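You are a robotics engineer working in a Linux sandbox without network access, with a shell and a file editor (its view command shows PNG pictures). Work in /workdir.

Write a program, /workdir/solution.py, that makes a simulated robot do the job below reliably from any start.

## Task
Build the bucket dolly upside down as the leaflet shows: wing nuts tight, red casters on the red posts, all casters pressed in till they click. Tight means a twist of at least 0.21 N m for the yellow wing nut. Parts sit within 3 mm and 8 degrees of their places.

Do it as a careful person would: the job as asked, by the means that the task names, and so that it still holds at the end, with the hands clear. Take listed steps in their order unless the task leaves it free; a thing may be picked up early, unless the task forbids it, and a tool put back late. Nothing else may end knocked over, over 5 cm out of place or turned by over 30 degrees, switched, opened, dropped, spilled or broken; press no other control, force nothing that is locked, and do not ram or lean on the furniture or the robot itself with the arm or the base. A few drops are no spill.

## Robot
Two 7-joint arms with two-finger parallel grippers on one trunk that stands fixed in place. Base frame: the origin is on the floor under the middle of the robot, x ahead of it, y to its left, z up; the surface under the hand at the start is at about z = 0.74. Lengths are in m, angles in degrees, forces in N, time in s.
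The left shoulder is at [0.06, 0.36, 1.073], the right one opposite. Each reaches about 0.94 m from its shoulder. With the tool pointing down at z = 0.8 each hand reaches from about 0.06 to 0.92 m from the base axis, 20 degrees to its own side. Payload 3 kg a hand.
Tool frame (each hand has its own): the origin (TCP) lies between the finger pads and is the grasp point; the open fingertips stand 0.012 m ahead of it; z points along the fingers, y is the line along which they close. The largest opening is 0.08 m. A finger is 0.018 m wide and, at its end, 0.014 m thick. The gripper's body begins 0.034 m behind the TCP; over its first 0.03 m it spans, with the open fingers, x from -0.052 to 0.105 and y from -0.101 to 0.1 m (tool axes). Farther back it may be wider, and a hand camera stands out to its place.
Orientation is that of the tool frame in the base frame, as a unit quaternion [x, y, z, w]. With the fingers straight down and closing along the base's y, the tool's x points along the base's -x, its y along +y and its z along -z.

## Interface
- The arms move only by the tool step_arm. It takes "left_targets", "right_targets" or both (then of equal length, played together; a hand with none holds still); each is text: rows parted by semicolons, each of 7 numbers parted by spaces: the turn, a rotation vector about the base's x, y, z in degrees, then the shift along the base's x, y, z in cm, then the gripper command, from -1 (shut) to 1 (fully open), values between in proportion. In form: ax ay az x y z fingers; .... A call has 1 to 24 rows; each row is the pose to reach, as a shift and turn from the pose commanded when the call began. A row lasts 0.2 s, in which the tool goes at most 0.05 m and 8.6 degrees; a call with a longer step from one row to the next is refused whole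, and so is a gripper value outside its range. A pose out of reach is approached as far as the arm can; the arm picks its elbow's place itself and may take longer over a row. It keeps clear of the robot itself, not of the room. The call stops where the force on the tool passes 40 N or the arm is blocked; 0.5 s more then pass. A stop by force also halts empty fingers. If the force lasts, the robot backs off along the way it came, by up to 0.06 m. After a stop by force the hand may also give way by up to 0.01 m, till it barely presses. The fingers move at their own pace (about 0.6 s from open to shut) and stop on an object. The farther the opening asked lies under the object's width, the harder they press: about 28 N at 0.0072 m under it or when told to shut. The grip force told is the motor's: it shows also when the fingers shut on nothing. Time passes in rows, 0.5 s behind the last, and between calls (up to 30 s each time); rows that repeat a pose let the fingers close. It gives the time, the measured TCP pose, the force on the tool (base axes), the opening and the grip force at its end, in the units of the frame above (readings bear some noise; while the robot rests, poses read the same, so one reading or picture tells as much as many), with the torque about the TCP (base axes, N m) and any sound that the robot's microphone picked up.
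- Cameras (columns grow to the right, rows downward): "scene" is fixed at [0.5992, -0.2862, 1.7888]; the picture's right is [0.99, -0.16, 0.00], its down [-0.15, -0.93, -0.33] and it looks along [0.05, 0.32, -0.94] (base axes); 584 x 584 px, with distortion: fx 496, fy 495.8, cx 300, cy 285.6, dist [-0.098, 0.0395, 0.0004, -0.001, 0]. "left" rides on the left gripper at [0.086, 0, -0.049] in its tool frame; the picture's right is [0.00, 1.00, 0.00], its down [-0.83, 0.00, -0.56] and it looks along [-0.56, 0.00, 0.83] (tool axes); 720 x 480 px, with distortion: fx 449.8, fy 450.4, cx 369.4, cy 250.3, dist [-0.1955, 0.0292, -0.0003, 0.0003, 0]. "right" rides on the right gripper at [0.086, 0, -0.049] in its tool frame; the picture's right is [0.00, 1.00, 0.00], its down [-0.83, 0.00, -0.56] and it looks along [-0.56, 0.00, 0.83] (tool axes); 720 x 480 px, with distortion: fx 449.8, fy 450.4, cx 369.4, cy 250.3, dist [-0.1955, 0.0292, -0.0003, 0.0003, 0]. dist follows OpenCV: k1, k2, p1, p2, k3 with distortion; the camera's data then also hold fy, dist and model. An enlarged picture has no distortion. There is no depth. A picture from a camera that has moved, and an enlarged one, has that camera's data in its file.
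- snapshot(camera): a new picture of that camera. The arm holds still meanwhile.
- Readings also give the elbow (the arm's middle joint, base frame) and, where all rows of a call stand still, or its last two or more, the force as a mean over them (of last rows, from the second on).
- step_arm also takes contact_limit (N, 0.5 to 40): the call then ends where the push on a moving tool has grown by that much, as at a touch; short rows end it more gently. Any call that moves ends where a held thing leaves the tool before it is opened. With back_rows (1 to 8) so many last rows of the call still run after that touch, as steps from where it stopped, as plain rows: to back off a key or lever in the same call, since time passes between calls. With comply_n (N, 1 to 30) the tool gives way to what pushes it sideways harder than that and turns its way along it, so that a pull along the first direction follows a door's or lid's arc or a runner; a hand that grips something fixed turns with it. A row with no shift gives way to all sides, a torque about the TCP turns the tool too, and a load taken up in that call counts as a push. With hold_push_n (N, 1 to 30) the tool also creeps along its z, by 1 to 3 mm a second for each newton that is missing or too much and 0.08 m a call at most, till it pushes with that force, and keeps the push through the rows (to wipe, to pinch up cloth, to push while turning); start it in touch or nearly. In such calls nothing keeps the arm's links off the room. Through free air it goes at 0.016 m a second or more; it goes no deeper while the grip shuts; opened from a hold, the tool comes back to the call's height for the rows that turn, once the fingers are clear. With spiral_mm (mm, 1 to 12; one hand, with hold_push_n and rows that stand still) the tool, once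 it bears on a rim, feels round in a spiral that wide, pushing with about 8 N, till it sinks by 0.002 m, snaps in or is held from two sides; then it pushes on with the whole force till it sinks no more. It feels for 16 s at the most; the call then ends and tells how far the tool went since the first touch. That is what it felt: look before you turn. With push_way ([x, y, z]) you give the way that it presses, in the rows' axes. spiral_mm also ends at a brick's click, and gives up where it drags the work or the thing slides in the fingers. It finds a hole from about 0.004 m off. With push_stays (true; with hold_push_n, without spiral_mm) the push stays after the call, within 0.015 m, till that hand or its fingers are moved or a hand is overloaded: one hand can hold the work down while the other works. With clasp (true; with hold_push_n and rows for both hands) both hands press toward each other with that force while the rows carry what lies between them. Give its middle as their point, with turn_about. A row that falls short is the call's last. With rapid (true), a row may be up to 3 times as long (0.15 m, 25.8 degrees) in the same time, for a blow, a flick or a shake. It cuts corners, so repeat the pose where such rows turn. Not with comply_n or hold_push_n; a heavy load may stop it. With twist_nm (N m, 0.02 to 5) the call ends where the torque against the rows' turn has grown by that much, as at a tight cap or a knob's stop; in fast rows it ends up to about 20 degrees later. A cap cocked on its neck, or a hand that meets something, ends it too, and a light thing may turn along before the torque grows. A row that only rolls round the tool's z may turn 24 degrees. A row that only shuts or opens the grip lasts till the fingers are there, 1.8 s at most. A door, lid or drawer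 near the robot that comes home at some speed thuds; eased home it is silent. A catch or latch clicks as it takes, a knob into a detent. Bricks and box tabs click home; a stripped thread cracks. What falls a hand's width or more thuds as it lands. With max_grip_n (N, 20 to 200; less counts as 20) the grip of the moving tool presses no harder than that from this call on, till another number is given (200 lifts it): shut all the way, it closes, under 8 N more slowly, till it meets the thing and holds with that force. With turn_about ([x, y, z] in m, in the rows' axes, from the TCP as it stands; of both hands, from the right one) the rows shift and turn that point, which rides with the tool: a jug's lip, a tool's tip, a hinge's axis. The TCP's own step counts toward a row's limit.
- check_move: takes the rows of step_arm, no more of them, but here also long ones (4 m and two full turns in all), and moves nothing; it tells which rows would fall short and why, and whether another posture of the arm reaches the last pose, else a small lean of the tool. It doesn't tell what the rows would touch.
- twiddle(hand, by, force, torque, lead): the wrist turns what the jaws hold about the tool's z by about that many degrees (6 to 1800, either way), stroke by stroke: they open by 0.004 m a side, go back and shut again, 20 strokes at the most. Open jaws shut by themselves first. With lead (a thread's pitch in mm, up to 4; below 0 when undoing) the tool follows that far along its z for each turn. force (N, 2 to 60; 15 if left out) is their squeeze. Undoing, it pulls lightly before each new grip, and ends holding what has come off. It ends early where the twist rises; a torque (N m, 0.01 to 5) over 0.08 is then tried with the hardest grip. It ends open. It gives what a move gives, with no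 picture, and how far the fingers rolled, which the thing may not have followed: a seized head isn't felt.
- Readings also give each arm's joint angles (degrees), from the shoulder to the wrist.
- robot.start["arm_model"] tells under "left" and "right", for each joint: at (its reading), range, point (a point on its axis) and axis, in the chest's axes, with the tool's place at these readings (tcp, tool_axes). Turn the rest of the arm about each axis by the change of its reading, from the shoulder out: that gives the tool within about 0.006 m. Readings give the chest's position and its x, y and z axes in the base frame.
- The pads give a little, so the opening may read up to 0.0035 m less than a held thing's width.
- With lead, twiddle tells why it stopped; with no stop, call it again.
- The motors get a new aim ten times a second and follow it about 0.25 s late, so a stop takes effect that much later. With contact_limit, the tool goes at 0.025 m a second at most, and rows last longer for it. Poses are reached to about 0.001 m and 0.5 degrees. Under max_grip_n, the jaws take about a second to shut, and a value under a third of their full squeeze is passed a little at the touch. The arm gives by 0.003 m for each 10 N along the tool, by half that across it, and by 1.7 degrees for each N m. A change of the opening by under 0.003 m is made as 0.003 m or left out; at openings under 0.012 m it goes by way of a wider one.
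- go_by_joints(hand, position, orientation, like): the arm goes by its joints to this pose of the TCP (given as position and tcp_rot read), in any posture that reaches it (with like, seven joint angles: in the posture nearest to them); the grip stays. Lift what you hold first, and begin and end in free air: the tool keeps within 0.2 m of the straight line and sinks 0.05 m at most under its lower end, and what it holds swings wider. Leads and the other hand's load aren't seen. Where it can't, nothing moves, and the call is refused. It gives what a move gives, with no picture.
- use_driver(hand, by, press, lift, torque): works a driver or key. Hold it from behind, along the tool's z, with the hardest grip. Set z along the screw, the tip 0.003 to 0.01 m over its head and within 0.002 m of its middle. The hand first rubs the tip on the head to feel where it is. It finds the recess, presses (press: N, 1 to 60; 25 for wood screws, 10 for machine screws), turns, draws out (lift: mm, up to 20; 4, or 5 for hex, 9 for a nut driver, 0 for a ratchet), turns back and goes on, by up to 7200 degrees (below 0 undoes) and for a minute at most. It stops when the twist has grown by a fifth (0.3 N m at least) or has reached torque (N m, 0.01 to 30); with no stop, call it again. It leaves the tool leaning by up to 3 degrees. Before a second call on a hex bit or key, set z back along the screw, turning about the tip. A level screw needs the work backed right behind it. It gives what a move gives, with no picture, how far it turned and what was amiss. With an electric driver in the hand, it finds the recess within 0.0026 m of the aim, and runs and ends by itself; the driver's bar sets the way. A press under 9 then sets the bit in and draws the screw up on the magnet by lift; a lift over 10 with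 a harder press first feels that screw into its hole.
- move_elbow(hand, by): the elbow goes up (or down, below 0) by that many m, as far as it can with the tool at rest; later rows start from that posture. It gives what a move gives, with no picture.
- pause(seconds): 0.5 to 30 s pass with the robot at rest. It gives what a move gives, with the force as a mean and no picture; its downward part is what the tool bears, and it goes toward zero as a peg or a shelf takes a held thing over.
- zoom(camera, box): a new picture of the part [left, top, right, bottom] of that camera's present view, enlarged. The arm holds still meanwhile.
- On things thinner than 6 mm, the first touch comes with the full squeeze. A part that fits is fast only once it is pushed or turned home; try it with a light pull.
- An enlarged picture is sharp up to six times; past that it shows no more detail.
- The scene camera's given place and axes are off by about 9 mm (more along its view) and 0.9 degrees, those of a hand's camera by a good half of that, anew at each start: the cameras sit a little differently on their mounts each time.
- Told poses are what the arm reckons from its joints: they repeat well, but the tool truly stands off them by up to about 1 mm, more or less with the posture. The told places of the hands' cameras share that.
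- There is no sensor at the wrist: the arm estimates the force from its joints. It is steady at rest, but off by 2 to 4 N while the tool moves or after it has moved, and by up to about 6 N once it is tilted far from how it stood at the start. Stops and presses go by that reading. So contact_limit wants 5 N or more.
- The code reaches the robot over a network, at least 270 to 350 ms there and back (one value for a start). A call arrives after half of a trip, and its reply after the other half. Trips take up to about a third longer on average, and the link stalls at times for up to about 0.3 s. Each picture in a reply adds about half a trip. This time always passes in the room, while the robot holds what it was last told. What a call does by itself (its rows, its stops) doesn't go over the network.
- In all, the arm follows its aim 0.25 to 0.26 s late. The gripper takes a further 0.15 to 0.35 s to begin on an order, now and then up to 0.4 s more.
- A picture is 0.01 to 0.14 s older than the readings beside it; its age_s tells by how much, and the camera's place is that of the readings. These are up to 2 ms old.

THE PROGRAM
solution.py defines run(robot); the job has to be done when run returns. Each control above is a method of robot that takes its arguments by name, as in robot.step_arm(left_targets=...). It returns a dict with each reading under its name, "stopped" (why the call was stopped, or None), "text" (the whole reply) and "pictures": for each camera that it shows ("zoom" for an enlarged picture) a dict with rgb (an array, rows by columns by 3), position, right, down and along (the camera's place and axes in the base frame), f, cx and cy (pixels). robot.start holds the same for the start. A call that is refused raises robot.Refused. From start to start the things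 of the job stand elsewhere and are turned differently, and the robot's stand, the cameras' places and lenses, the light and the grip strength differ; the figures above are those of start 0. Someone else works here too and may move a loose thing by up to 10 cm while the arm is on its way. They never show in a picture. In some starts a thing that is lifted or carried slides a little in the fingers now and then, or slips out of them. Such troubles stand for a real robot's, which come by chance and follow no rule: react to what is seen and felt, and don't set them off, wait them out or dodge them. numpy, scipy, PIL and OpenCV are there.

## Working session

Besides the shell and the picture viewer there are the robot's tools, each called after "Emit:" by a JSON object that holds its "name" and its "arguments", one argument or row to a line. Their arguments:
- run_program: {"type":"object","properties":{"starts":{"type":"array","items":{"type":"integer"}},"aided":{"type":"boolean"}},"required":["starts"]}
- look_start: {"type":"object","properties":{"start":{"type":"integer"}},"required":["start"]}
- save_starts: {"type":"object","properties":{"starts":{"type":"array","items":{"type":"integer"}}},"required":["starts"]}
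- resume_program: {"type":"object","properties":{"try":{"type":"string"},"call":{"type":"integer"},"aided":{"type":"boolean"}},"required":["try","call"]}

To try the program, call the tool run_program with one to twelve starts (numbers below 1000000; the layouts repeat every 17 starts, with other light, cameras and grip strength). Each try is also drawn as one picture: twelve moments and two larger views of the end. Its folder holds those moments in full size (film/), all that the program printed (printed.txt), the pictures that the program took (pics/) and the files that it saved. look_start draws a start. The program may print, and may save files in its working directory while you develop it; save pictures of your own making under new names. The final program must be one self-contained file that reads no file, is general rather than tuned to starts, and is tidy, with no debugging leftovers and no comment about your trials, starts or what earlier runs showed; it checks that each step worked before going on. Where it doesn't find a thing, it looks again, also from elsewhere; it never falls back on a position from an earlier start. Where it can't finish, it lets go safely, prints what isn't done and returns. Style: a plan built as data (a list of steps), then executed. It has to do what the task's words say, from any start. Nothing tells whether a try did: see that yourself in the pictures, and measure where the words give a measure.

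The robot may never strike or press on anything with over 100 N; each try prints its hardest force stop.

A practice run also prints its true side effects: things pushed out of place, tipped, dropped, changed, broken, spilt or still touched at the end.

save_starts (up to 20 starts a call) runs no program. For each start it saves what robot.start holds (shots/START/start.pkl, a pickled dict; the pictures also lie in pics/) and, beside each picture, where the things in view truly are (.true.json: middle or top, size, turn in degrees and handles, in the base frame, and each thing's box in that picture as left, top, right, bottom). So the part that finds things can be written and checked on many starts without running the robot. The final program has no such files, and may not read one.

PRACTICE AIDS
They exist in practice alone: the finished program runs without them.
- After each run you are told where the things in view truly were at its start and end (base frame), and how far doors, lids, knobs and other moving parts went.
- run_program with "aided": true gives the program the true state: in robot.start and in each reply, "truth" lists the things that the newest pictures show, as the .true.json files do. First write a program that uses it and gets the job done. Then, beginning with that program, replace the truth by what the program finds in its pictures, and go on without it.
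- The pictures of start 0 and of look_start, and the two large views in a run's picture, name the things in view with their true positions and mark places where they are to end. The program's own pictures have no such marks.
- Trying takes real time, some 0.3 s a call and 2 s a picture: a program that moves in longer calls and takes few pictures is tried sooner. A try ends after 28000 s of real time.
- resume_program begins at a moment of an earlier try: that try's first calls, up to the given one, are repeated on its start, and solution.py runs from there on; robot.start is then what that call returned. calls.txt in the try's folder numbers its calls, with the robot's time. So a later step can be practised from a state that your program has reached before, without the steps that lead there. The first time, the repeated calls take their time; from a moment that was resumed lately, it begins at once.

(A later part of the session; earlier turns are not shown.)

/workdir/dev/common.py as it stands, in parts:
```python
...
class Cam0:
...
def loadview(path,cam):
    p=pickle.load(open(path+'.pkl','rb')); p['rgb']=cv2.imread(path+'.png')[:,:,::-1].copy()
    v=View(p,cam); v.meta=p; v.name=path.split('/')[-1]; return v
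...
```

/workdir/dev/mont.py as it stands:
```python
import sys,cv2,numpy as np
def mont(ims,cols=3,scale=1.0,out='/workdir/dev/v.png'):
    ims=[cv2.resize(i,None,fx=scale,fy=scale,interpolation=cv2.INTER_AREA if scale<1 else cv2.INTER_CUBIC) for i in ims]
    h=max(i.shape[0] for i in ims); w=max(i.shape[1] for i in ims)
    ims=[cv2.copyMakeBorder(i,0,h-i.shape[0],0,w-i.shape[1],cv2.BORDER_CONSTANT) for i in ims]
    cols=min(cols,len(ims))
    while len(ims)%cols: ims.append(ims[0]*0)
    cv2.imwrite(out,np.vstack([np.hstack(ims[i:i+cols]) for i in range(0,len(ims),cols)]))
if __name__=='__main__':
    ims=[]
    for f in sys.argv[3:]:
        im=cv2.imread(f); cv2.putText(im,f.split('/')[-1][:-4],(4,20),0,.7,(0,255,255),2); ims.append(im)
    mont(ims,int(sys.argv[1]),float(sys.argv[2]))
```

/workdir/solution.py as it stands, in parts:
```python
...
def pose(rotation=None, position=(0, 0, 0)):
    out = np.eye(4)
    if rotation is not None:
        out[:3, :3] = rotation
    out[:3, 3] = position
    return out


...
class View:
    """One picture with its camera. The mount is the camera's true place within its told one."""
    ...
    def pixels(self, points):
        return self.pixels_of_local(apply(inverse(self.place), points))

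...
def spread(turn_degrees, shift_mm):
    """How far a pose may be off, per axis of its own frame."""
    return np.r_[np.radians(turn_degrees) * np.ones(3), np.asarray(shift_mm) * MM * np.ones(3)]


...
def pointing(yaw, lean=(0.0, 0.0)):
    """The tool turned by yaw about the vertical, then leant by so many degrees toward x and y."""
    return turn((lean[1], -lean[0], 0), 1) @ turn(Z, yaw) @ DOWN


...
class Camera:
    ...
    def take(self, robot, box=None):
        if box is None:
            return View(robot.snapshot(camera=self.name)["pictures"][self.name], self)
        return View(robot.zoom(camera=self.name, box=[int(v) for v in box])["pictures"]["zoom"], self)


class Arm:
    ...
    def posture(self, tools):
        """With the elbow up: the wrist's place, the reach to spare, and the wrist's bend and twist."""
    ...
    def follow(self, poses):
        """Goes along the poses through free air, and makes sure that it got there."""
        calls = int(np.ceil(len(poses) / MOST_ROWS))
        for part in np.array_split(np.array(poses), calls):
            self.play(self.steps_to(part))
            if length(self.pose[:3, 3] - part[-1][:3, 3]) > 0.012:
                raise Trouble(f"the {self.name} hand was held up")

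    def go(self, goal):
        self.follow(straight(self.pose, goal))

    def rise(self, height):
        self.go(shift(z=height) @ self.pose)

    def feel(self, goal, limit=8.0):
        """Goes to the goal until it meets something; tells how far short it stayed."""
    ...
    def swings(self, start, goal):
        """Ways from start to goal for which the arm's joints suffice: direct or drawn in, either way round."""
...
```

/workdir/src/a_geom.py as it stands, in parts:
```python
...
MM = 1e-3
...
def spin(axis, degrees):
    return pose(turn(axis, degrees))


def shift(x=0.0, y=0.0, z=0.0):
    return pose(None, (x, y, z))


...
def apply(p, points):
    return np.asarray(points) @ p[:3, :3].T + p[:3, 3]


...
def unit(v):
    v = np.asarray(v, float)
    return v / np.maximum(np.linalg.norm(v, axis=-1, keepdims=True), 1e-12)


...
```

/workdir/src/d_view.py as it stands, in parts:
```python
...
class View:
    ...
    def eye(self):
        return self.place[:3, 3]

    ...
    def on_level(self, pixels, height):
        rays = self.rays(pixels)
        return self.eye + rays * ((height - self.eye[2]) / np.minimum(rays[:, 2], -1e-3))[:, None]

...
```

View /workdir/dev/v.png

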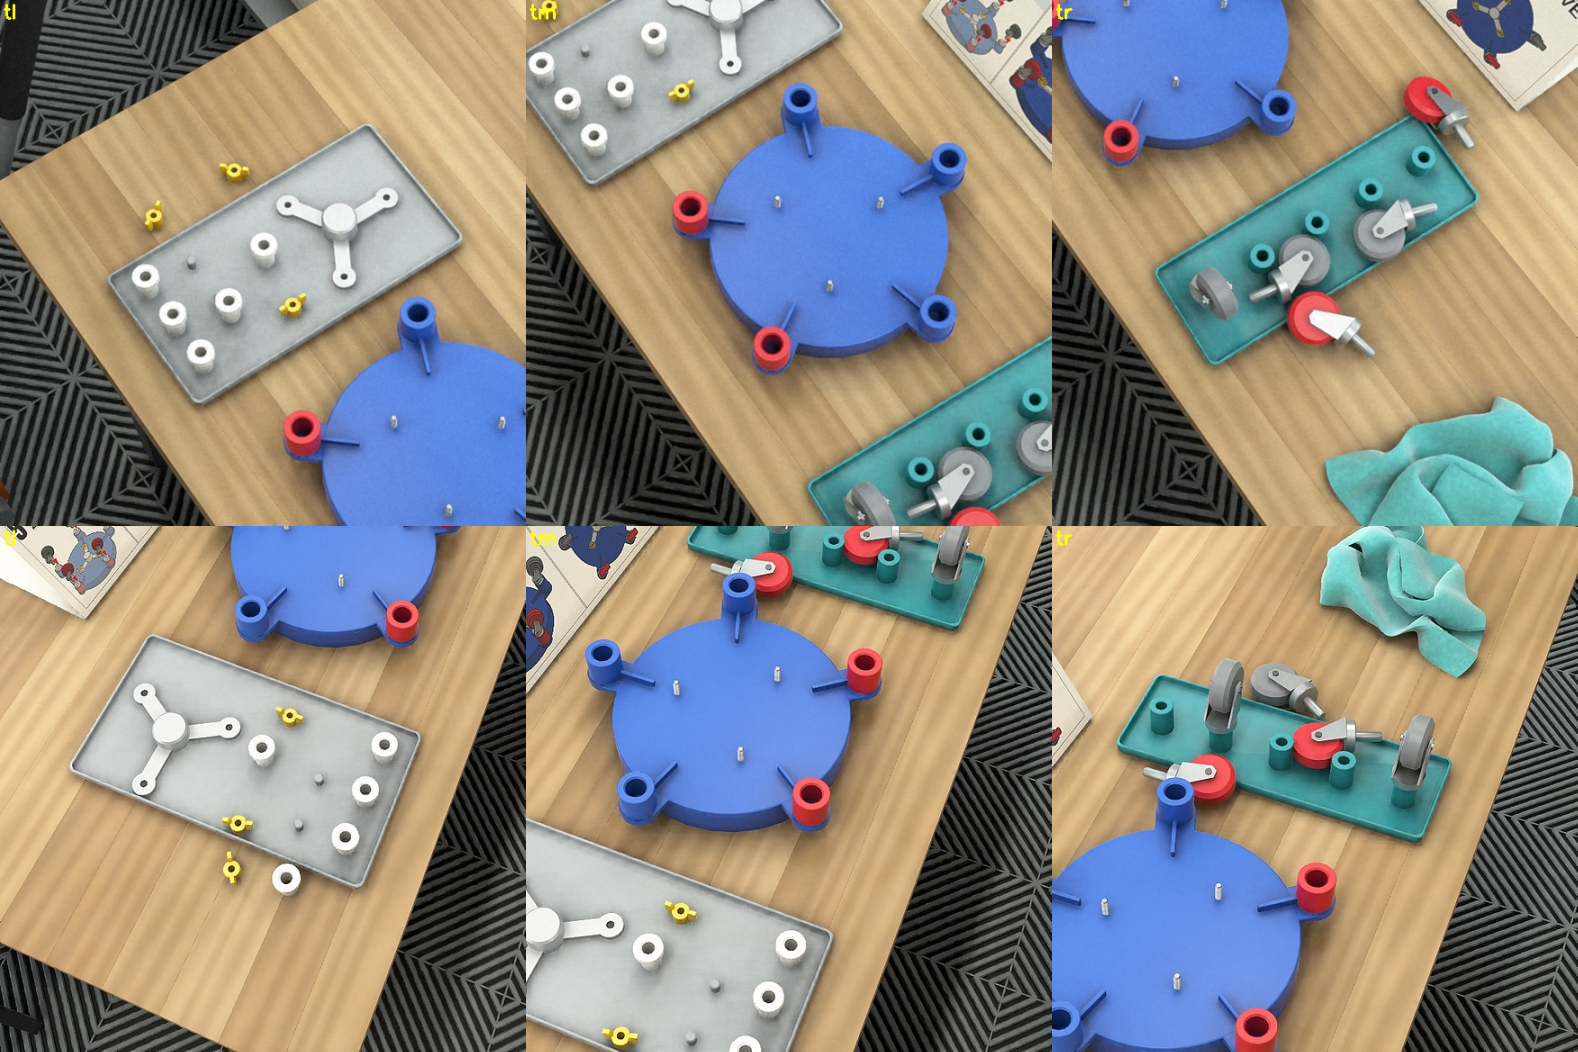

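```bash
cd /workdir; cat > dev/t7.py <<'E'
from common import *
import json
for s in range(17):
    T=json.load(open(f'/workdir/shots/{s}/pics/000_scene.true.json'))['things']
    print(s,' '.join(f"{t['name'][0]}({t['centre'][0]:.2f},{t['centre'][1]:.2f},z{t['centre'][2]:.3f},y{t['yaw']:.0f},t{t['tilt']})" for t in T if 'caster' in t['name'] and 'socket' not in t['name']), '| tilted:',[(t['name'][-6:],t['tilt']) for t in T if t['tilt']>3 and not t['name'].endswith('caster')], len(T))
E
cd dev; OMP_NUM_THREADS=1 python t7.py
```

```text
0 g(0.60,-0.25,z0.791,y-90,t0) r(0.81,-0.34,z0.756,y5,t90) g(0.73,-0.27,z0.759,y46,t85) g(0.83,-0.25,z0.760,y0,t90) r(0.92,-0.27,z0.756,y-45,t81) | tilted: [] 16
1 g(0.60,-0.29,z0.791,y-93,t0) r(0.71,-0.38,z0.756,y-144,t79) g(0.73,-0.30,z0.791,y-93,t0) g(0.80,-0.31,z0.791,y-93,t0) r(0.86,-0.31,z0.791,y-93,t0) | tilted: [] 16
2 g(0.65,-0.34,z0.791,y-94,t0) r(0.72,-0.43,z0.757,y-168,t81) g(0.73,-0.36,z0.760,y78,t90) g(0.84,-0.39,z0.761,y-110,t93) r(0.95,-0.33,z0.760,y165,t99) | tilted: [] 16
3 g(0.60,-0.40,z0.791,y-90,t0) r(0.81,-0.50,z0.756,y116,t90) g(0.73,-0.43,z0.760,y-114,t90) g(0.79,-0.40,z0.791,y-90,t0) r(0.86,-0.40,z0.791,y-90,t0) | tilted: [] 16
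4 g(0.60,-0.40,z0.791,y-90,t0) r(0.67,-0.40,z0.791,y-90,t0) g(0.78,-0.37,z0.760,y-93,t90) g(0.81,-0.43,z0.760,y-119,t91) r(0.91,-0.44,z0.756,y106,t90) t(0.73,-0.40,z0.757,y-90,t0) | tilted: [] 16
5 g(0.60,-0.35,z0.791,y-90,t0) r(0.67,-0.43,z0.756,y84,t90) g(0.82,-0.41,z0.759,y59,t99) g(0.82,-0.34,z0.760,y165,t90) r(0.90,-0.36,z0.759,y176,t91) | tilted: [] 16
6 g(0.60,-0.30,z0.791,y-90,t0) r(0.67,-0.30,z0.791,y-90,t0) g(0.74,-0.40,z0.756,y89,t90) g(0.80,-0.32,z0.760,y27,t87) r(0.88,-0.31,z0.766,y-52,t101) | tilted: [] 16
7 g(0.65,-0.29,z0.791,y-87,t0) r(0.73,-0.38,z0.756,y-147,t79) g(0.70,-0.28,z0.776,y-42,t107) g(0.87,-0.27,z0.760,y-164,t87) r(0.93,-0.35,z0.768,y1,t118) t(0.78,-0.29,z0.757,y-91,t0) | tilted: [] 16
8 g(0.65,-0.20,z0.791,y-90,t0) r(0.73,-0.21,z0.766,y111,t90) g(0.80,-0.27,z0.756,y57,t90) g(0.84,-0.20,z0.791,y-90,t0) r(0.85,-0.12,z0.759,y-90,t90) t(0.78,-0.20,z0.757,y-90,t0) | tilted: [] 16
9 g(0.60,-0.35,z0.791,y-90,t0) r(0.67,-0.42,z0.755,y-117,t83) g(0.77,-0.36,z0.759,y16,t89) g(0.86,-0.41,z0.763,y70,t101) r(0.88,-0.32,z0.766,y38,t90) | tilted: [] 16
10 g(0.60,-0.40,z0.791,y-90,t0) r(0.67,-0.43,z0.760,y-135,t90) g(0.81,-0.48,z0.756,y-102,t90) g(0.81,-0.36,z0.763,y160,t79) r(0.92,-0.42,z0.758,y-136,t85) t(0.73,-0.40,z0.757,y-90,t0) | tilted: [] 16
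11 g(0.59,-0.35,z0.791,y-88,t0) r(0.68,-0.33,z0.760,y-174,t87) g(0.75,-0.44,z0.756,y-147,t81) g(0.82,-0.37,z0.759,y70,t88) r(0.89,-0.40,z0.756,y118,t90) t(0.72,-0.35,z0.757,y-88,t0) | tilted: [] 16
12 g(0.60,-0.39,z0.791,y-90,t0) r(0.75,-0.36,z0.762,y160,t82) g(0.82,-0.49,z0.756,y-177,t90) g(0.90,-0.45,z0.760,y170,t100) r(0.85,-0.35,z0.762,y81,t82) t(0.73,-0.39,z0.757,y-90,t0) | tilted: [] 16
13 g(0.60,-0.30,z0.791,y-90,t0) r(0.66,-0.37,z0.757,y68,t93) g(0.76,-0.39,z0.758,y170,t84) g(0.80,-0.29,z0.791,y164,t0) r(0.86,-0.30,z0.791,y-90,t0) t(0.73,-0.29,z0.757,y-90,t0) | tilted: [] 16
14 g(0.65,-0.35,z0.791,y-90,t0) r(0.81,-0.38,z0.770,y5,t98) g(0.81,-0.41,z0.759,y70,t99) g(0.95,-0.27,z0.755,y26,t84) r(0.85,-0.30,z0.766,y-154,t90) | tilted: [] 15
15 g(0.60,-0.25,z0.791,y-90,t0) r(0.67,-0.25,z0.791,y-90,t0) g(0.76,-0.33,z0.755,y-41,t87) g(0.79,-0.25,z0.791,y-90,t0) r(0.90,-0.30,z0.763,y154,t102) | tilted: [] 16
16 g(0.60,-0.30,z0.791,y-90,t0) r(0.69,-0.29,z0.760,y159,t90) g(0.68,-0.38,z0.756,y-19,t91) g(0.79,-0.30,z0.791,y-90,t0) r(0.88,-0.27,z0.766,y-177,t95) | tilted: [] 16
```

```bash
cd /workdir; cat > dev/e11.py <<'E'

def swing(a,goal):
    for path in a.swings(a.pose,goal): return a.follow(path[1:])
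    a.go(goal)
def run(robot):
    L,R=Arm(robot,'left'),Arm(robot,'right'); S=Camera('scene',spread(.3,3))
    swing(R,R.parking)
    v=View(robot.start['pictures']['scene'],S)
    def shot(n):
        u=v.pixels(L.pose[:3,3]-.04*L.pose[:3,2]); lo=np.clip(u-80,0,423).astype(int)
        cv2.imwrite(n+'.png',S.take(robot,[*lo,*(lo+160)]).rgb[:,:,::-1])
    swing(L,pose(pointing(0,(0,-65)),(.68,.25,.95))); shot('profile'); print(L.joints)
    for name,yaw,lean,y,z0,z1 in(('up60',-90,(0,-60),.30,.785,.745),('up50',-90,(0,-50),.30,.775,.745),('down45',-90,(0,45),.46,.81,.76)):
        swing(L,pose(pointing(yaw,lean),(.68,y,.88))); print(name,'x',L.pose[:3,0].round(2),L.joints,L.posture(L.pose)[1:])
        L.go(pose(pointing(yaw,lean),(.68,y,z0)))
        left=L.feel(pose(pointing(yaw,lean),(.68,y,z1)))
        print(name,left,L.pose[:3,3],L.force); shot(name); L.rise(.1)
E
cat src/[a-g]_*.py dev/e11.py > solution.py
```

```text
(no output)
```

Emit:
{"name": "run_program", "arguments": {
  "starts": [3],
  "aided": true
}}

```text
start 3: the program crashed; ended at 12 s after 5 calls; force stops 0; side effects: none; picture: runs/015_start3/film.png
truly, at the start (base frame, m): dolly base middle [0.71, -0.149, 0.773], turned 177.0 degrees; three-armed brace middle [0.81, 0.12, 0.755], turned -90.0 degrees; white caster socket middle [0.661, 0.234, 0.756], turned -171.0 degrees; white caster socket middle [0.715, 0.114, 0.76], turned 139.0 degrees; white caster socket middle [0.6, 0.07, 0.76], turned -90.0 degrees; white caster socket middle [0.65, 0.17, 0.76], turned -90.0 degrees; white caster socket middle [0.642, 0.087, 0.76], turned -104.0 degrees; yellow wing nut middle [0.584, 0.132, 0.753], turned 67.0 degrees; yellow wing nut middle [0.727, 0.237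, 0.749], turned -40.0 degrees; yellow wing nut middle [0.705, 0.07, 0.753], turned 0.0 degrees; grey caster middle [0.602, -0.398, 0.791], turned -90.0 degrees; red caster middle [0.811, -0.497, 0.756], turned 116.0 degrees; grey caster middle [0.729, -0.426, 0.76], turned -114.0 degrees; grey caster middle [0.794, -0.398, 0.791], turned -90.0 degrees; red caster middle [0.858, -0.398, 0.791], turned -90.0 degrees; grey socket tray middle [0.73, 0.12, 0.748], turned -90.0 degrees
truly, at the end (base frame, m): dolly base middle [0.71, -0.149, 0.773], turned 177.0 degrees; three-armed brace middle [0.81, 0.12, 0.755], turned -90.0 degrees; white caster socket middle [0.661, 0.234, 0.756], turned -171.0 degrees; white caster socket middle [0.715, 0.114, 0.76], turned 139.0 degrees; white caster socket middle [0.6, 0.07, 0.76], turned -90.0 degrees; white caster socket middle [0.65, 0.17, 0.76], turned -90.0 degrees; white caster socket middle [0.642, 0.087, 0.76], turned -104.0 degrees; yellow wing nut middle [0.584, 0.132, 0.753], turned 67.0 degrees; yellow wing nut middle [0.727, 0.237, 0.749], turned -40.0 degrees; yellow wing nut middle [0.705, 0.07, 0.753], turned 0.0 degrees; grey caster middle [0.602, -0.398, 0.791], turned -90.0 degrees; red caster middle [0.811, -0.497, 0.756], turned 116.0 degrees; grey caster middle [0.729, -0.426, 0.76], turned -114.0 degrees; grey caster middle [0.794, -0.398, 0.791], turned -90.0 degrees; red caster middle [0.858, -0.398, 0.791], turned -90.0 degrees; grey socket tray middle [0.73, 0.12, 0.748], turned -90.0 degrees
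[-11.8  30.    7.4 105.5  65.7  73.6 -42.7]
up60 x [ 0.01  0.5  -0.86] [ -19.2   37.1   12.2  103.5   57.6   68.  -135.7] (np.float64(0.15164234330136084), array(72.67733236), np.float64(-92.94960496831453))
Traceback (most recent call last):
  File "solution.py", line 649, in run
    L.go(pose(pointing(yaw,lean),(.68,y,z0)))
    ~~~~^^^^^^^^^^^^^^^^^^^^^^^^^^^^^^^^^^^^^
  File "solution.py", line 590, in go
    self.follow(straight(self.pose, goal))
    ~~~~~~~~~~~^^^^^^^^^^^^^^^^^^^^^^^^^^^
  File "solution.py", line 585, in follow
    self.play(self.steps_to(part))
    ~~~~~~~~~^^^^^^^^^^^^^^^^^^^^^
  File "solution.py", line 578, in play
    raise Trouble(stopped)
<run_path>.Trouble: stopped in row 3 (left hand): the arm was blocked (hand on something outside); the commanded pose is now the measured one
```

```bash
cd /workdir; tail -3 runs/015_start3/calls.txt | cut -c1-400; sed -i "s/('up60',-90/('up60',90/; s/('up50',-90/('up50',90/; s/('down45',-90,(0,45),.46,.81,.76)/('down45',90,(0,45),.46,.81,.76)/" dev/e11.py; cat src/[a-g]_*.py dev/e11.py > solution.py; cd dev; python -c "
from common import *
for y,l in((90,(0,-60)),(90,(0,45))): print(pointing(y,l)[:,0])"
```

```text
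3 6.5 s zoom
4 9.9 s step_arm
5 11.6 s step_arm
[-0.    -0.5    0.866]
[-0.     -0.7071 -0.7071]
```

View /workdir/runs/015_start3/profile.png

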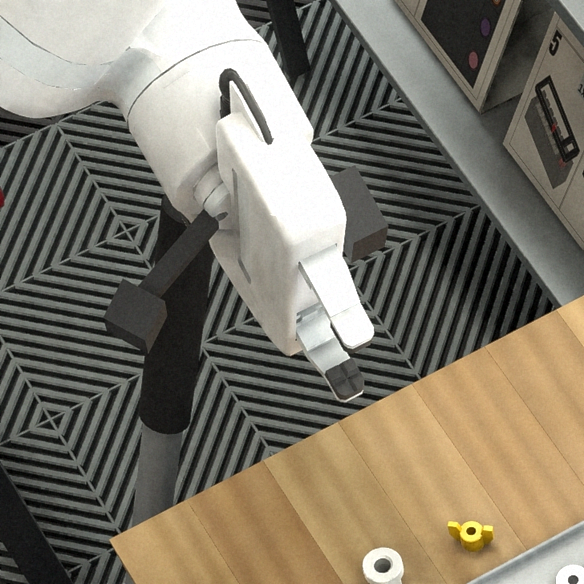

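```bash
cd /workdir; cat > dev/e11.py <<'E'

import pickle
def swing(a,goal):
    for path in a.swings(a.pose,goal): return a.follow(path[1:])
    a.go(goal)
def save(v,name,**k):
    p=dict(position=v.told[:3,3],right=v.told[:3,0],down=v.told[:3,1],along=v.told[:3,2],f=v.f[0],fy=v.f[1],cx=v.centre[0]+.5,cy=v.centre[1]+.5,dist=v.dist,**k)
    cv2.imwrite(name+'.png',v.rgb[:,:,::-1]); pickle.dump(p,open(name+'.pkl','wb'))
def run(robot):
    L,R=Arm(robot,'left'),Arm(robot,'right'); S=Camera('scene',spread(.3,3))
    swing(R,R.parking)
    v=View(robot.start['pictures']['scene'],S)
    def shot(n):
        u=v.pixels(L.pose[:3,3]-.09*L.pose[:3,2]); lo=np.clip(u-110,0,363).astype(int)
        save(S.take(robot,[*lo,*(lo+220)]),n,tool=L.pose,joints=L.joints)
    for i,(yaw,lean) in enumerate(((0,(0,-88)),(90,(0,-88)),(-90,(0,-88)))):
        swing(L,pose(pointing(yaw,lean),(.62,.1,1.0))); shot(f'p{i}')
    for name,yaw,lean,y,z0,z1 in(('up60',90,(0,-60),.30,.785,.745),('up50',90,(0,-50),.30,.775,.745),('down45',90,(0,45),.46,.81,.76)):
        swing(L,pose(pointing(yaw,lean),(.68,y,.88))); print(name,'x',L.pose[:3,0].round(2),L.joints,L.posture(L.pose)[1:])
        L.go(pose(pointing(yaw,lean),(.68,y,z0)))
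        try: left=L.feel(pose(pointing(yaw,lean),(.68,y,z1)))
        except Trouble as e: left=e
        print(name,left,L.pose[:3,3],L.force); L.rise(.1)
E
cat src/[a-g]_*.py dev/e11.py > solution.py
```

```text
(no output)
```

Emit:
{"name": "run_program", "arguments": {
  "starts": [3],
  "aided": true
}}

```text
start 3: the program crashed; ended at 26 s after 11 calls; force stops 1, the hardest at 43 N; side effects: none; picture: runs/016_start3/film.png
truly, at the start (base frame, m): dolly base middle [0.71, -0.149, 0.773], turned 177.0 degrees; three-armed brace middle [0.81, 0.12, 0.755], turned -90.0 degrees; white caster socket middle [0.661, 0.234, 0.756], turned -171.0 degrees; white caster socket middle [0.715, 0.114, 0.76], turned 139.0 degrees; white caster socket middle [0.6, 0.07, 0.76], turned -90.0 degrees; white caster socket middle [0.65, 0.17, 0.76], turned -90.0 degrees; white caster socket middle [0.642, 0.087, 0.76], turned -104.0 degrees; yellow wing nut middle [0.584, 0.132, 0.753], turned 67.0 degrees; yellow wing nut middle [0.727, 0.237, 0.749], turned -40.0 degrees; yellow wing nut middle [0.705, 0.07, 0.753], turned 0.0 degrees; grey caster middle [0.602, -0.398, 0.791], turned -90.0 degrees; red caster middle [0.811, -0.497, 0.756], turned 116.0 degrees; grey caster middle [0.729, -0.426, 0.76], turned -114.0 degrees; grey caster middle [0.794, -0.398, 0.791], turned -90.0 degrees; red caster middle [0.858, -0.398, 0.791], turned -90.0 degrees; grey socket tray middle [0.73, 0.12, 0.748], turned -90.0 degrees
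truly, at the end (base frame, m): dolly base middle [0.71, -0.149, 0.773], turned 177.0 degrees; three-armed brace middle [0.81, 0.12, 0.755], turned -90.0 degrees; white caster socket middle [0.661, 0.234, 0.756], turned -171.0 degrees; white caster socket middle [0.715, 0.114, 0.76], turned 139.0 degrees; white caster socket middle [0.6, 0.07, 0.76], turned -90.0 degrees; white caster socket middle [0.65, 0.17, 0.76], turned -90.0 degrees; white caster socket middle [0.642, 0.087, 0.76], turned -104.0 degrees; yellow wing nut middle [0.584, 0.132, 0.753], turned 67.0 degrees; yellow wing nut middle [0.727, 0.237, 0.749], turned -40.0 degrees; yellow wing nut middle [0.705, 0.07, 0.753], turned 0.0 degrees; grey caster middle [0.602, -0.398, 0.791], turned -90.0 degrees; red caster middle [0.811, -0.497, 0.756], turned 116.0 degrees; grey caster middle [0.729, -0.426, 0.76], turned -114.0 degrees; grey caster middle [0.794, -0.398, 0.791], turned -90.0 degrees; red caster middle [0.858, -0.398, 0.791], turned -90.0 degrees; grey socket tray middle [0.73, 0.12, 0.748], turned -90.0 degrees
up60 x [ 0.   -0.5   0.86] [ -3.1  37.   -6.7 102.3  66.4  75.5  41.6] (np.float64(0.15021247617464295), array(72.86359603), np.float64(87.69248247831945))
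Traceback (most recent call last):
  File "solution.py", line 654, in run
    L.go(pose(pointing(yaw,lean),(.68,y,z0)))
    ~~~~^^^^^^^^^^^^^^^^^^^^^^^^^^^^^^^^^^^^^
  File "solution.py", line 590, in go
    self.follow(straight(self.pose, goal))
    ~~~~~~~~~~~^^^^^^^^^^^^^^^^^^^^^^^^^^^
  File "solution.py", line 585, in follow
    self.play(self.steps_to(part))
    ~~~~~~~~~^^^^^^^^^^^^^^^^^^^^^
  File "solution.py", line 578, in play
    raise Trouble(stopped)
<run_path>.Trouble: stopped in row 3 (left hand): the force on the tool passed its limit at 43 N (the readings are from after the stop); the commanded pose is now the measured one
```

```bash
cd /workdir; ls runs/016_start3 runs/016_start3/film; cat > dev/t8.py <<'E'
from common import *
c=Cam0(); ims=[]
for n in('p0','p1','p2'):
    v=loadview('/workdir/runs/016_start3/'+n,c); T=v.meta['tool']; im=v.rgb[:,:,::-1].copy()
    im=cv2.resize(im,None,fx=1.3,fy=1.3,interpolation=cv2.INTER_CUBIC)
    # grid in the plane through the tool axis facing the camera most
    ax=0 if abs(T[2,0])<.5 else 1
    for a in range(-120,121,20):
        for z in range(-260,21,20):
            p=np.zeros(3); p[ax]=a*MM; p[2]=z*MM; u=(v.pixels(apply(T,p))+.5)*1.3
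            cv2.circle(im,tuple(u.astype(int)),2,(0,0,255) if a==0 or z%100==0 else (0,255,0),-1)
    print(n,'xy'[ax],T[:3,ax].round(2),v.eye)
    ims.append(im)
f=sorted(glob.glob('/workdir/runs/016_start3/film/*.png'))
ims.append(cv2.resize(cv2.imread(f[-1]),(759,759)))
mont(ims,2)
E
cd dev; python t8.py
```

```text
runs/016_start3:
calls.txt
film
film.png
p0.pkl
p0.png
p1.pkl
p1.png
p2.pkl
p2.png
pics
printed.txt
solution.py

runs/016_start3/film:
00_0s.png
01_0s.png
02_7s.png
03_7s.png
04_7s.png
05_14s.png
06_14s.png
07_21s.png
08_21s.png
09_21s.png
10_26s.png
11_26s.png
p0 x [-1.  0. -0.] [ 0.4966 -0.3963  1.7651]
p1 y [-1.    0.    0.01] [ 0.4966 -0.3963  1.7651]
p2 y [ 1. -0.  0.] [ 0.4966 -0.3963  1.7651]
```

View /workdir/dev/v.png

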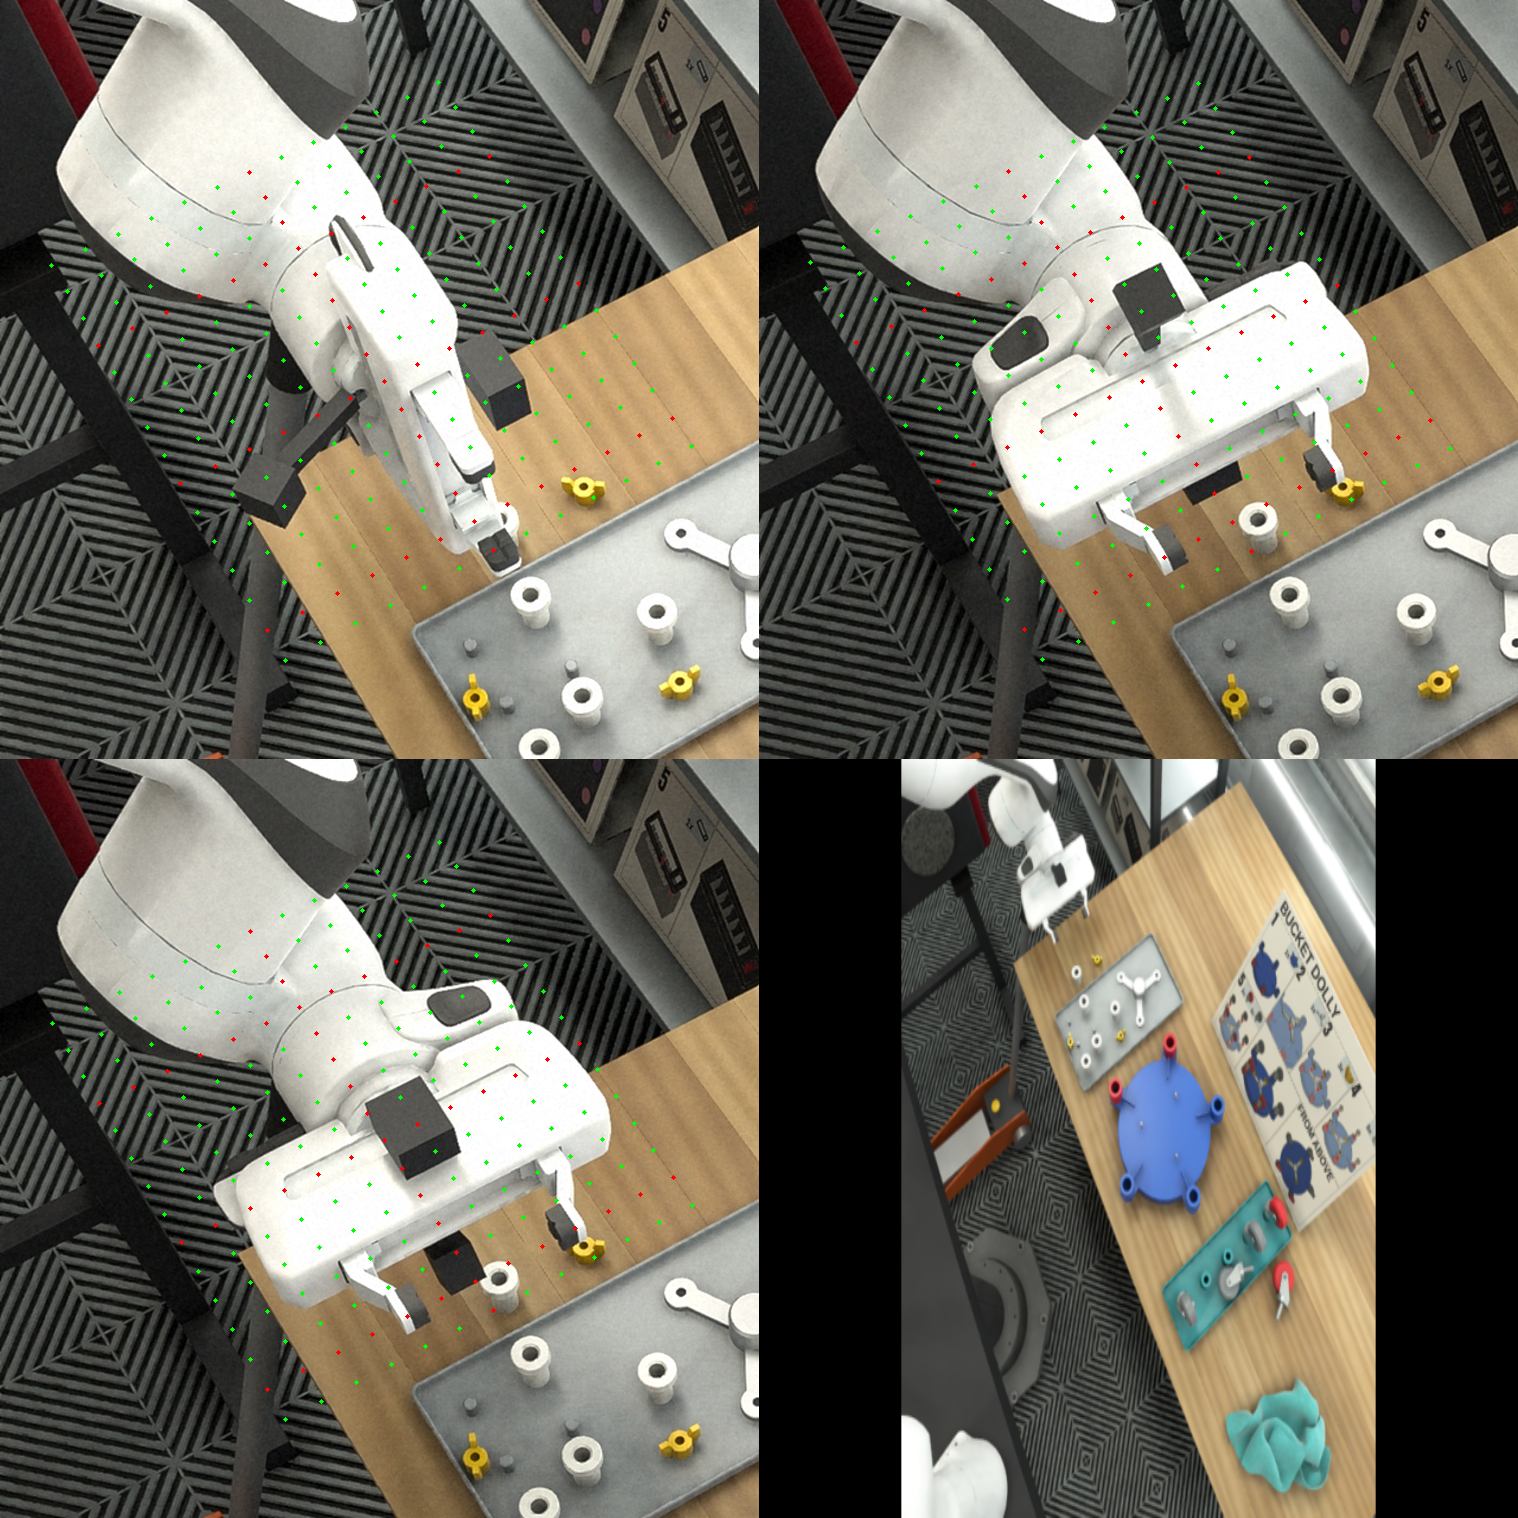

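View /workdir/runs/016_start3/film.png

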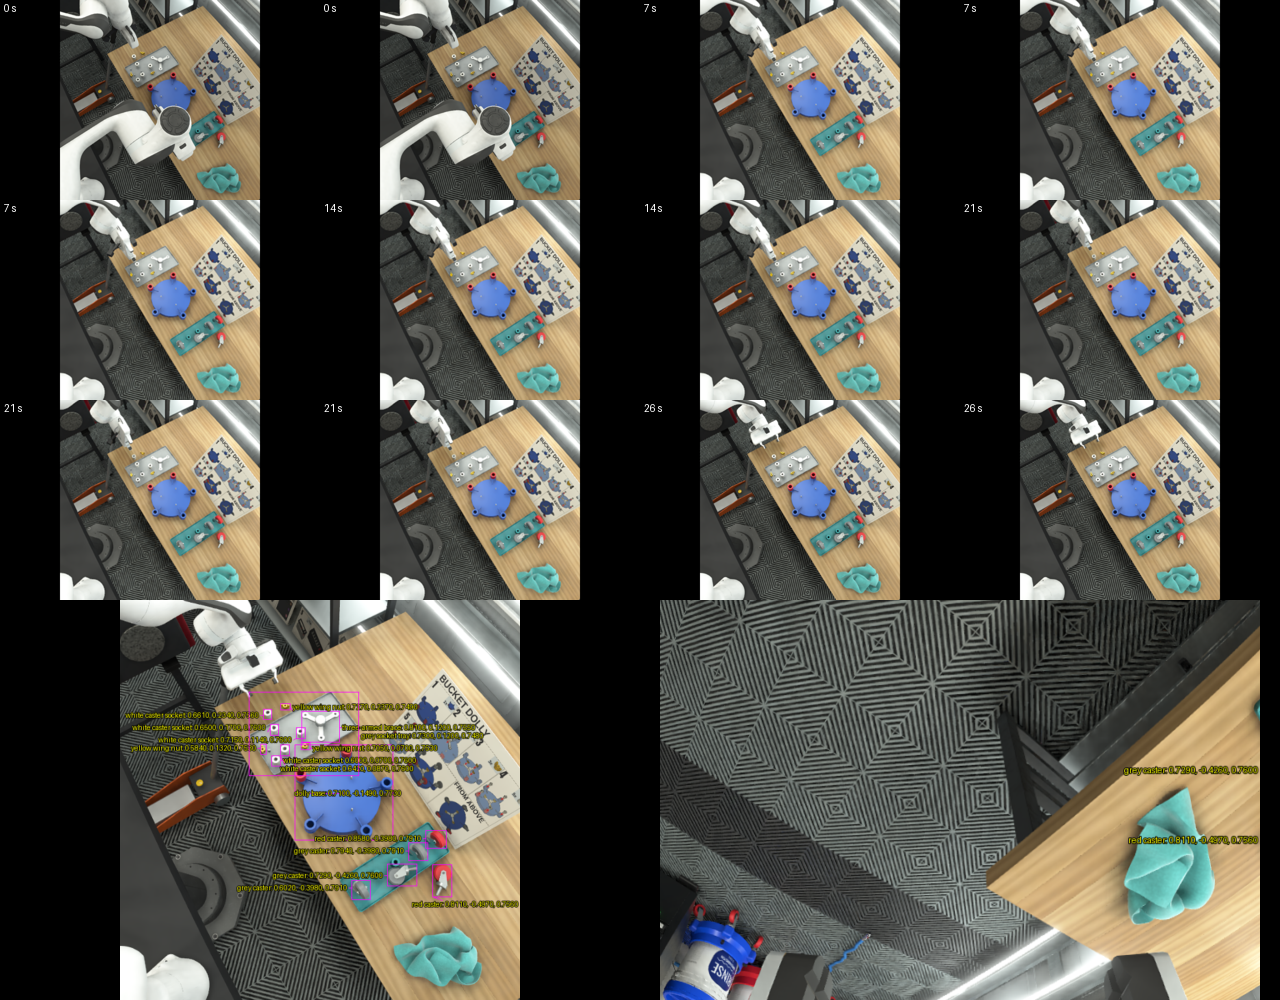

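```bash
cd /workdir/dev; cat > t9.py <<'E'
from common import *
st=pickle.load(open('/workdir/shots/3/start.pkl','rb')); m=st['arm_model']['left']
print(m.keys() if isinstance(m,dict) else m)
print(str(m)[:1500])
v=loadview('/workdir/runs/016_start3/p0',Cam0())
P=st['pictures']['scene']; V=View(P,Cam0())
print(V.on_level(np.array([[143,135],[290,25]])*584/400.,.74))
E
python t9.py
```

```text
dict_keys(['at', 'range', 'point', 'axis', 'slides', 'tcp', 'tool_axes'])
{'at': [16.92, 10.5, 3.46, 104.78, -0.68, 64.83, 20.51], 'range': [[-164.0, 164.0], [-99.0, 99.0], [-164.0, 164.0], [6.0, 174.0], [-164.0, 164.0], [-33.0, 179.0], [-209.0, 119.0]], 'point': [[0.06, 0.36, 0.0], [0.06, 0.36, 0.0], [0.1151, 0.3432, 0.3107], [0.1911, 0.3149, 0.2957], [0.5495, 0.1812, 0.2064], [0.5495, 0.1812, 0.2064], [0.6317, 0.1503, 0.0993]], 'axis': [[0.0, 0.0, -1.0], [0.291, 0.9567, 0.0], [-0.1744, 0.053, -0.9832], [0.3472, 0.9377, -0.011], [-0.8464, 0.3184, 0.4268], [0.352, 0.936, -0.0002], [0.0016, -0.0004, 1.0]], 'slides': [False, False, False, False, False, False, False], 'tcp': [0.6315, 0.1503, -0.0007], 'tool_axes': [[-1.0, 0.0017, 0.0016], [0.0017, 1.0, 0.0004], [-0.0016, 0.0004, -1.0]]}
[[0.6233 0.1916 0.74  ]
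 [1.3258 0.3174 0.74  ]]
```

View /workdir/runs/016_start3/film/11_26s.png

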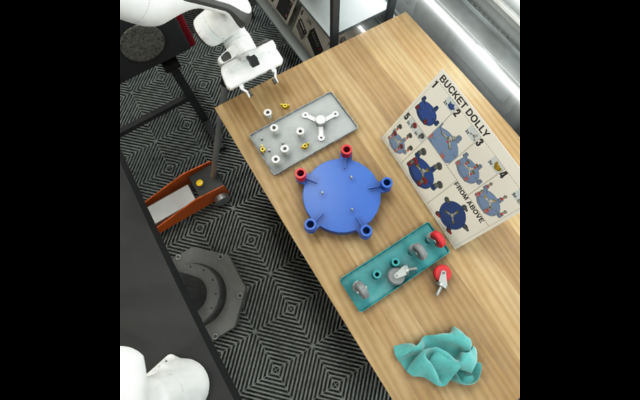

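```bash
cd /workdir/dev; cat >> common.py <<'E'
def fk(m,q):
    T=np.eye(4); out=[]
    for p,a,at,v in zip(m['point'],m['axis'],m['at'],q):
        p=np.array(p)+[0,0,1.073]; out.append((apply(T,p),T[:3,:3]@a)); T=T@shift(*p)@spin(unit(a),v-at)@shift(*-p)
    return out,T@pose(np.array(m['tool_axes']).T,np.array(m['tcp'])+[0,0,1.073])
E
cat > t9.py <<'E'
from common import *
st=pickle.load(open('/workdir/shots/3/start.pkl','rb')); m=st['arm_model']['left']
for q in ([-3.1,37,-6.7,102.3,66.4,75.5,41.6],[-19.2,37.1,12.2,103.5,57.6,68,-135.7]):
    J,T=fk(m,q); print(T[:3,3],T[:3,2]); [print('  ',p,a) for p,a in J[3:]]
    w,a=J[5]; print('bulge',w+.13*a,w-.13*a)
E
python t9.py; cat ../runs/016_start3/calls.txt | tail -4; ls ../runs/016_start3/pics; grep -l . ../runs/016_start3/*.txt
```

```text
[0.6803 0.3005 0.8789] [-0.0021 -0.8635 -0.5043]
   [0.3147 0.3834 1.2761] [-0.1468  0.9866  0.0702]
   [0.6226 0.4461 1.0403] [-0.6395 -0.1489  0.7542]
   [0.6226 0.4461 1.0403] [-0.7502  0.3348 -0.5701]
   [0.6805 0.3869 0.9293] [0.0021 0.8635 0.5043]
bulge [0.5251 0.4896 0.9662] [0.7201 0.4025 1.1144]
[0.6795 0.3005 0.8792] [ 0.002  -0.865  -0.5017]
   [0.3065 0.4274 1.2764] [-0.1623  0.9784 -0.1275]
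   [0.6175 0.4479 1.0373] [-0.6504 -0.009   0.7595]
   [0.6175 0.4479 1.0373] [-0.7135  0.3503 -0.6068]
   [0.6793 0.387  0.9294] [-0.002   0.865   0.5017]
bulge [0.5247 0.4934 0.9584] [0.7102 0.4023 1.1162]
8 17.5 s zoom
9 21.0 s step_arm
10 24.2 s step_arm
11 25.8 s step_arm
000_left.json
000_left.png
000_right.json
000_right.png
000_scene.json
000_scene.png
004_zoom.json
004_zoom.png
006_zoom.json
006_zoom.png
010_zoom.json
010_zoom.png
../runs/016_start3/calls.txt
../runs/016_start3/printed.txt
```

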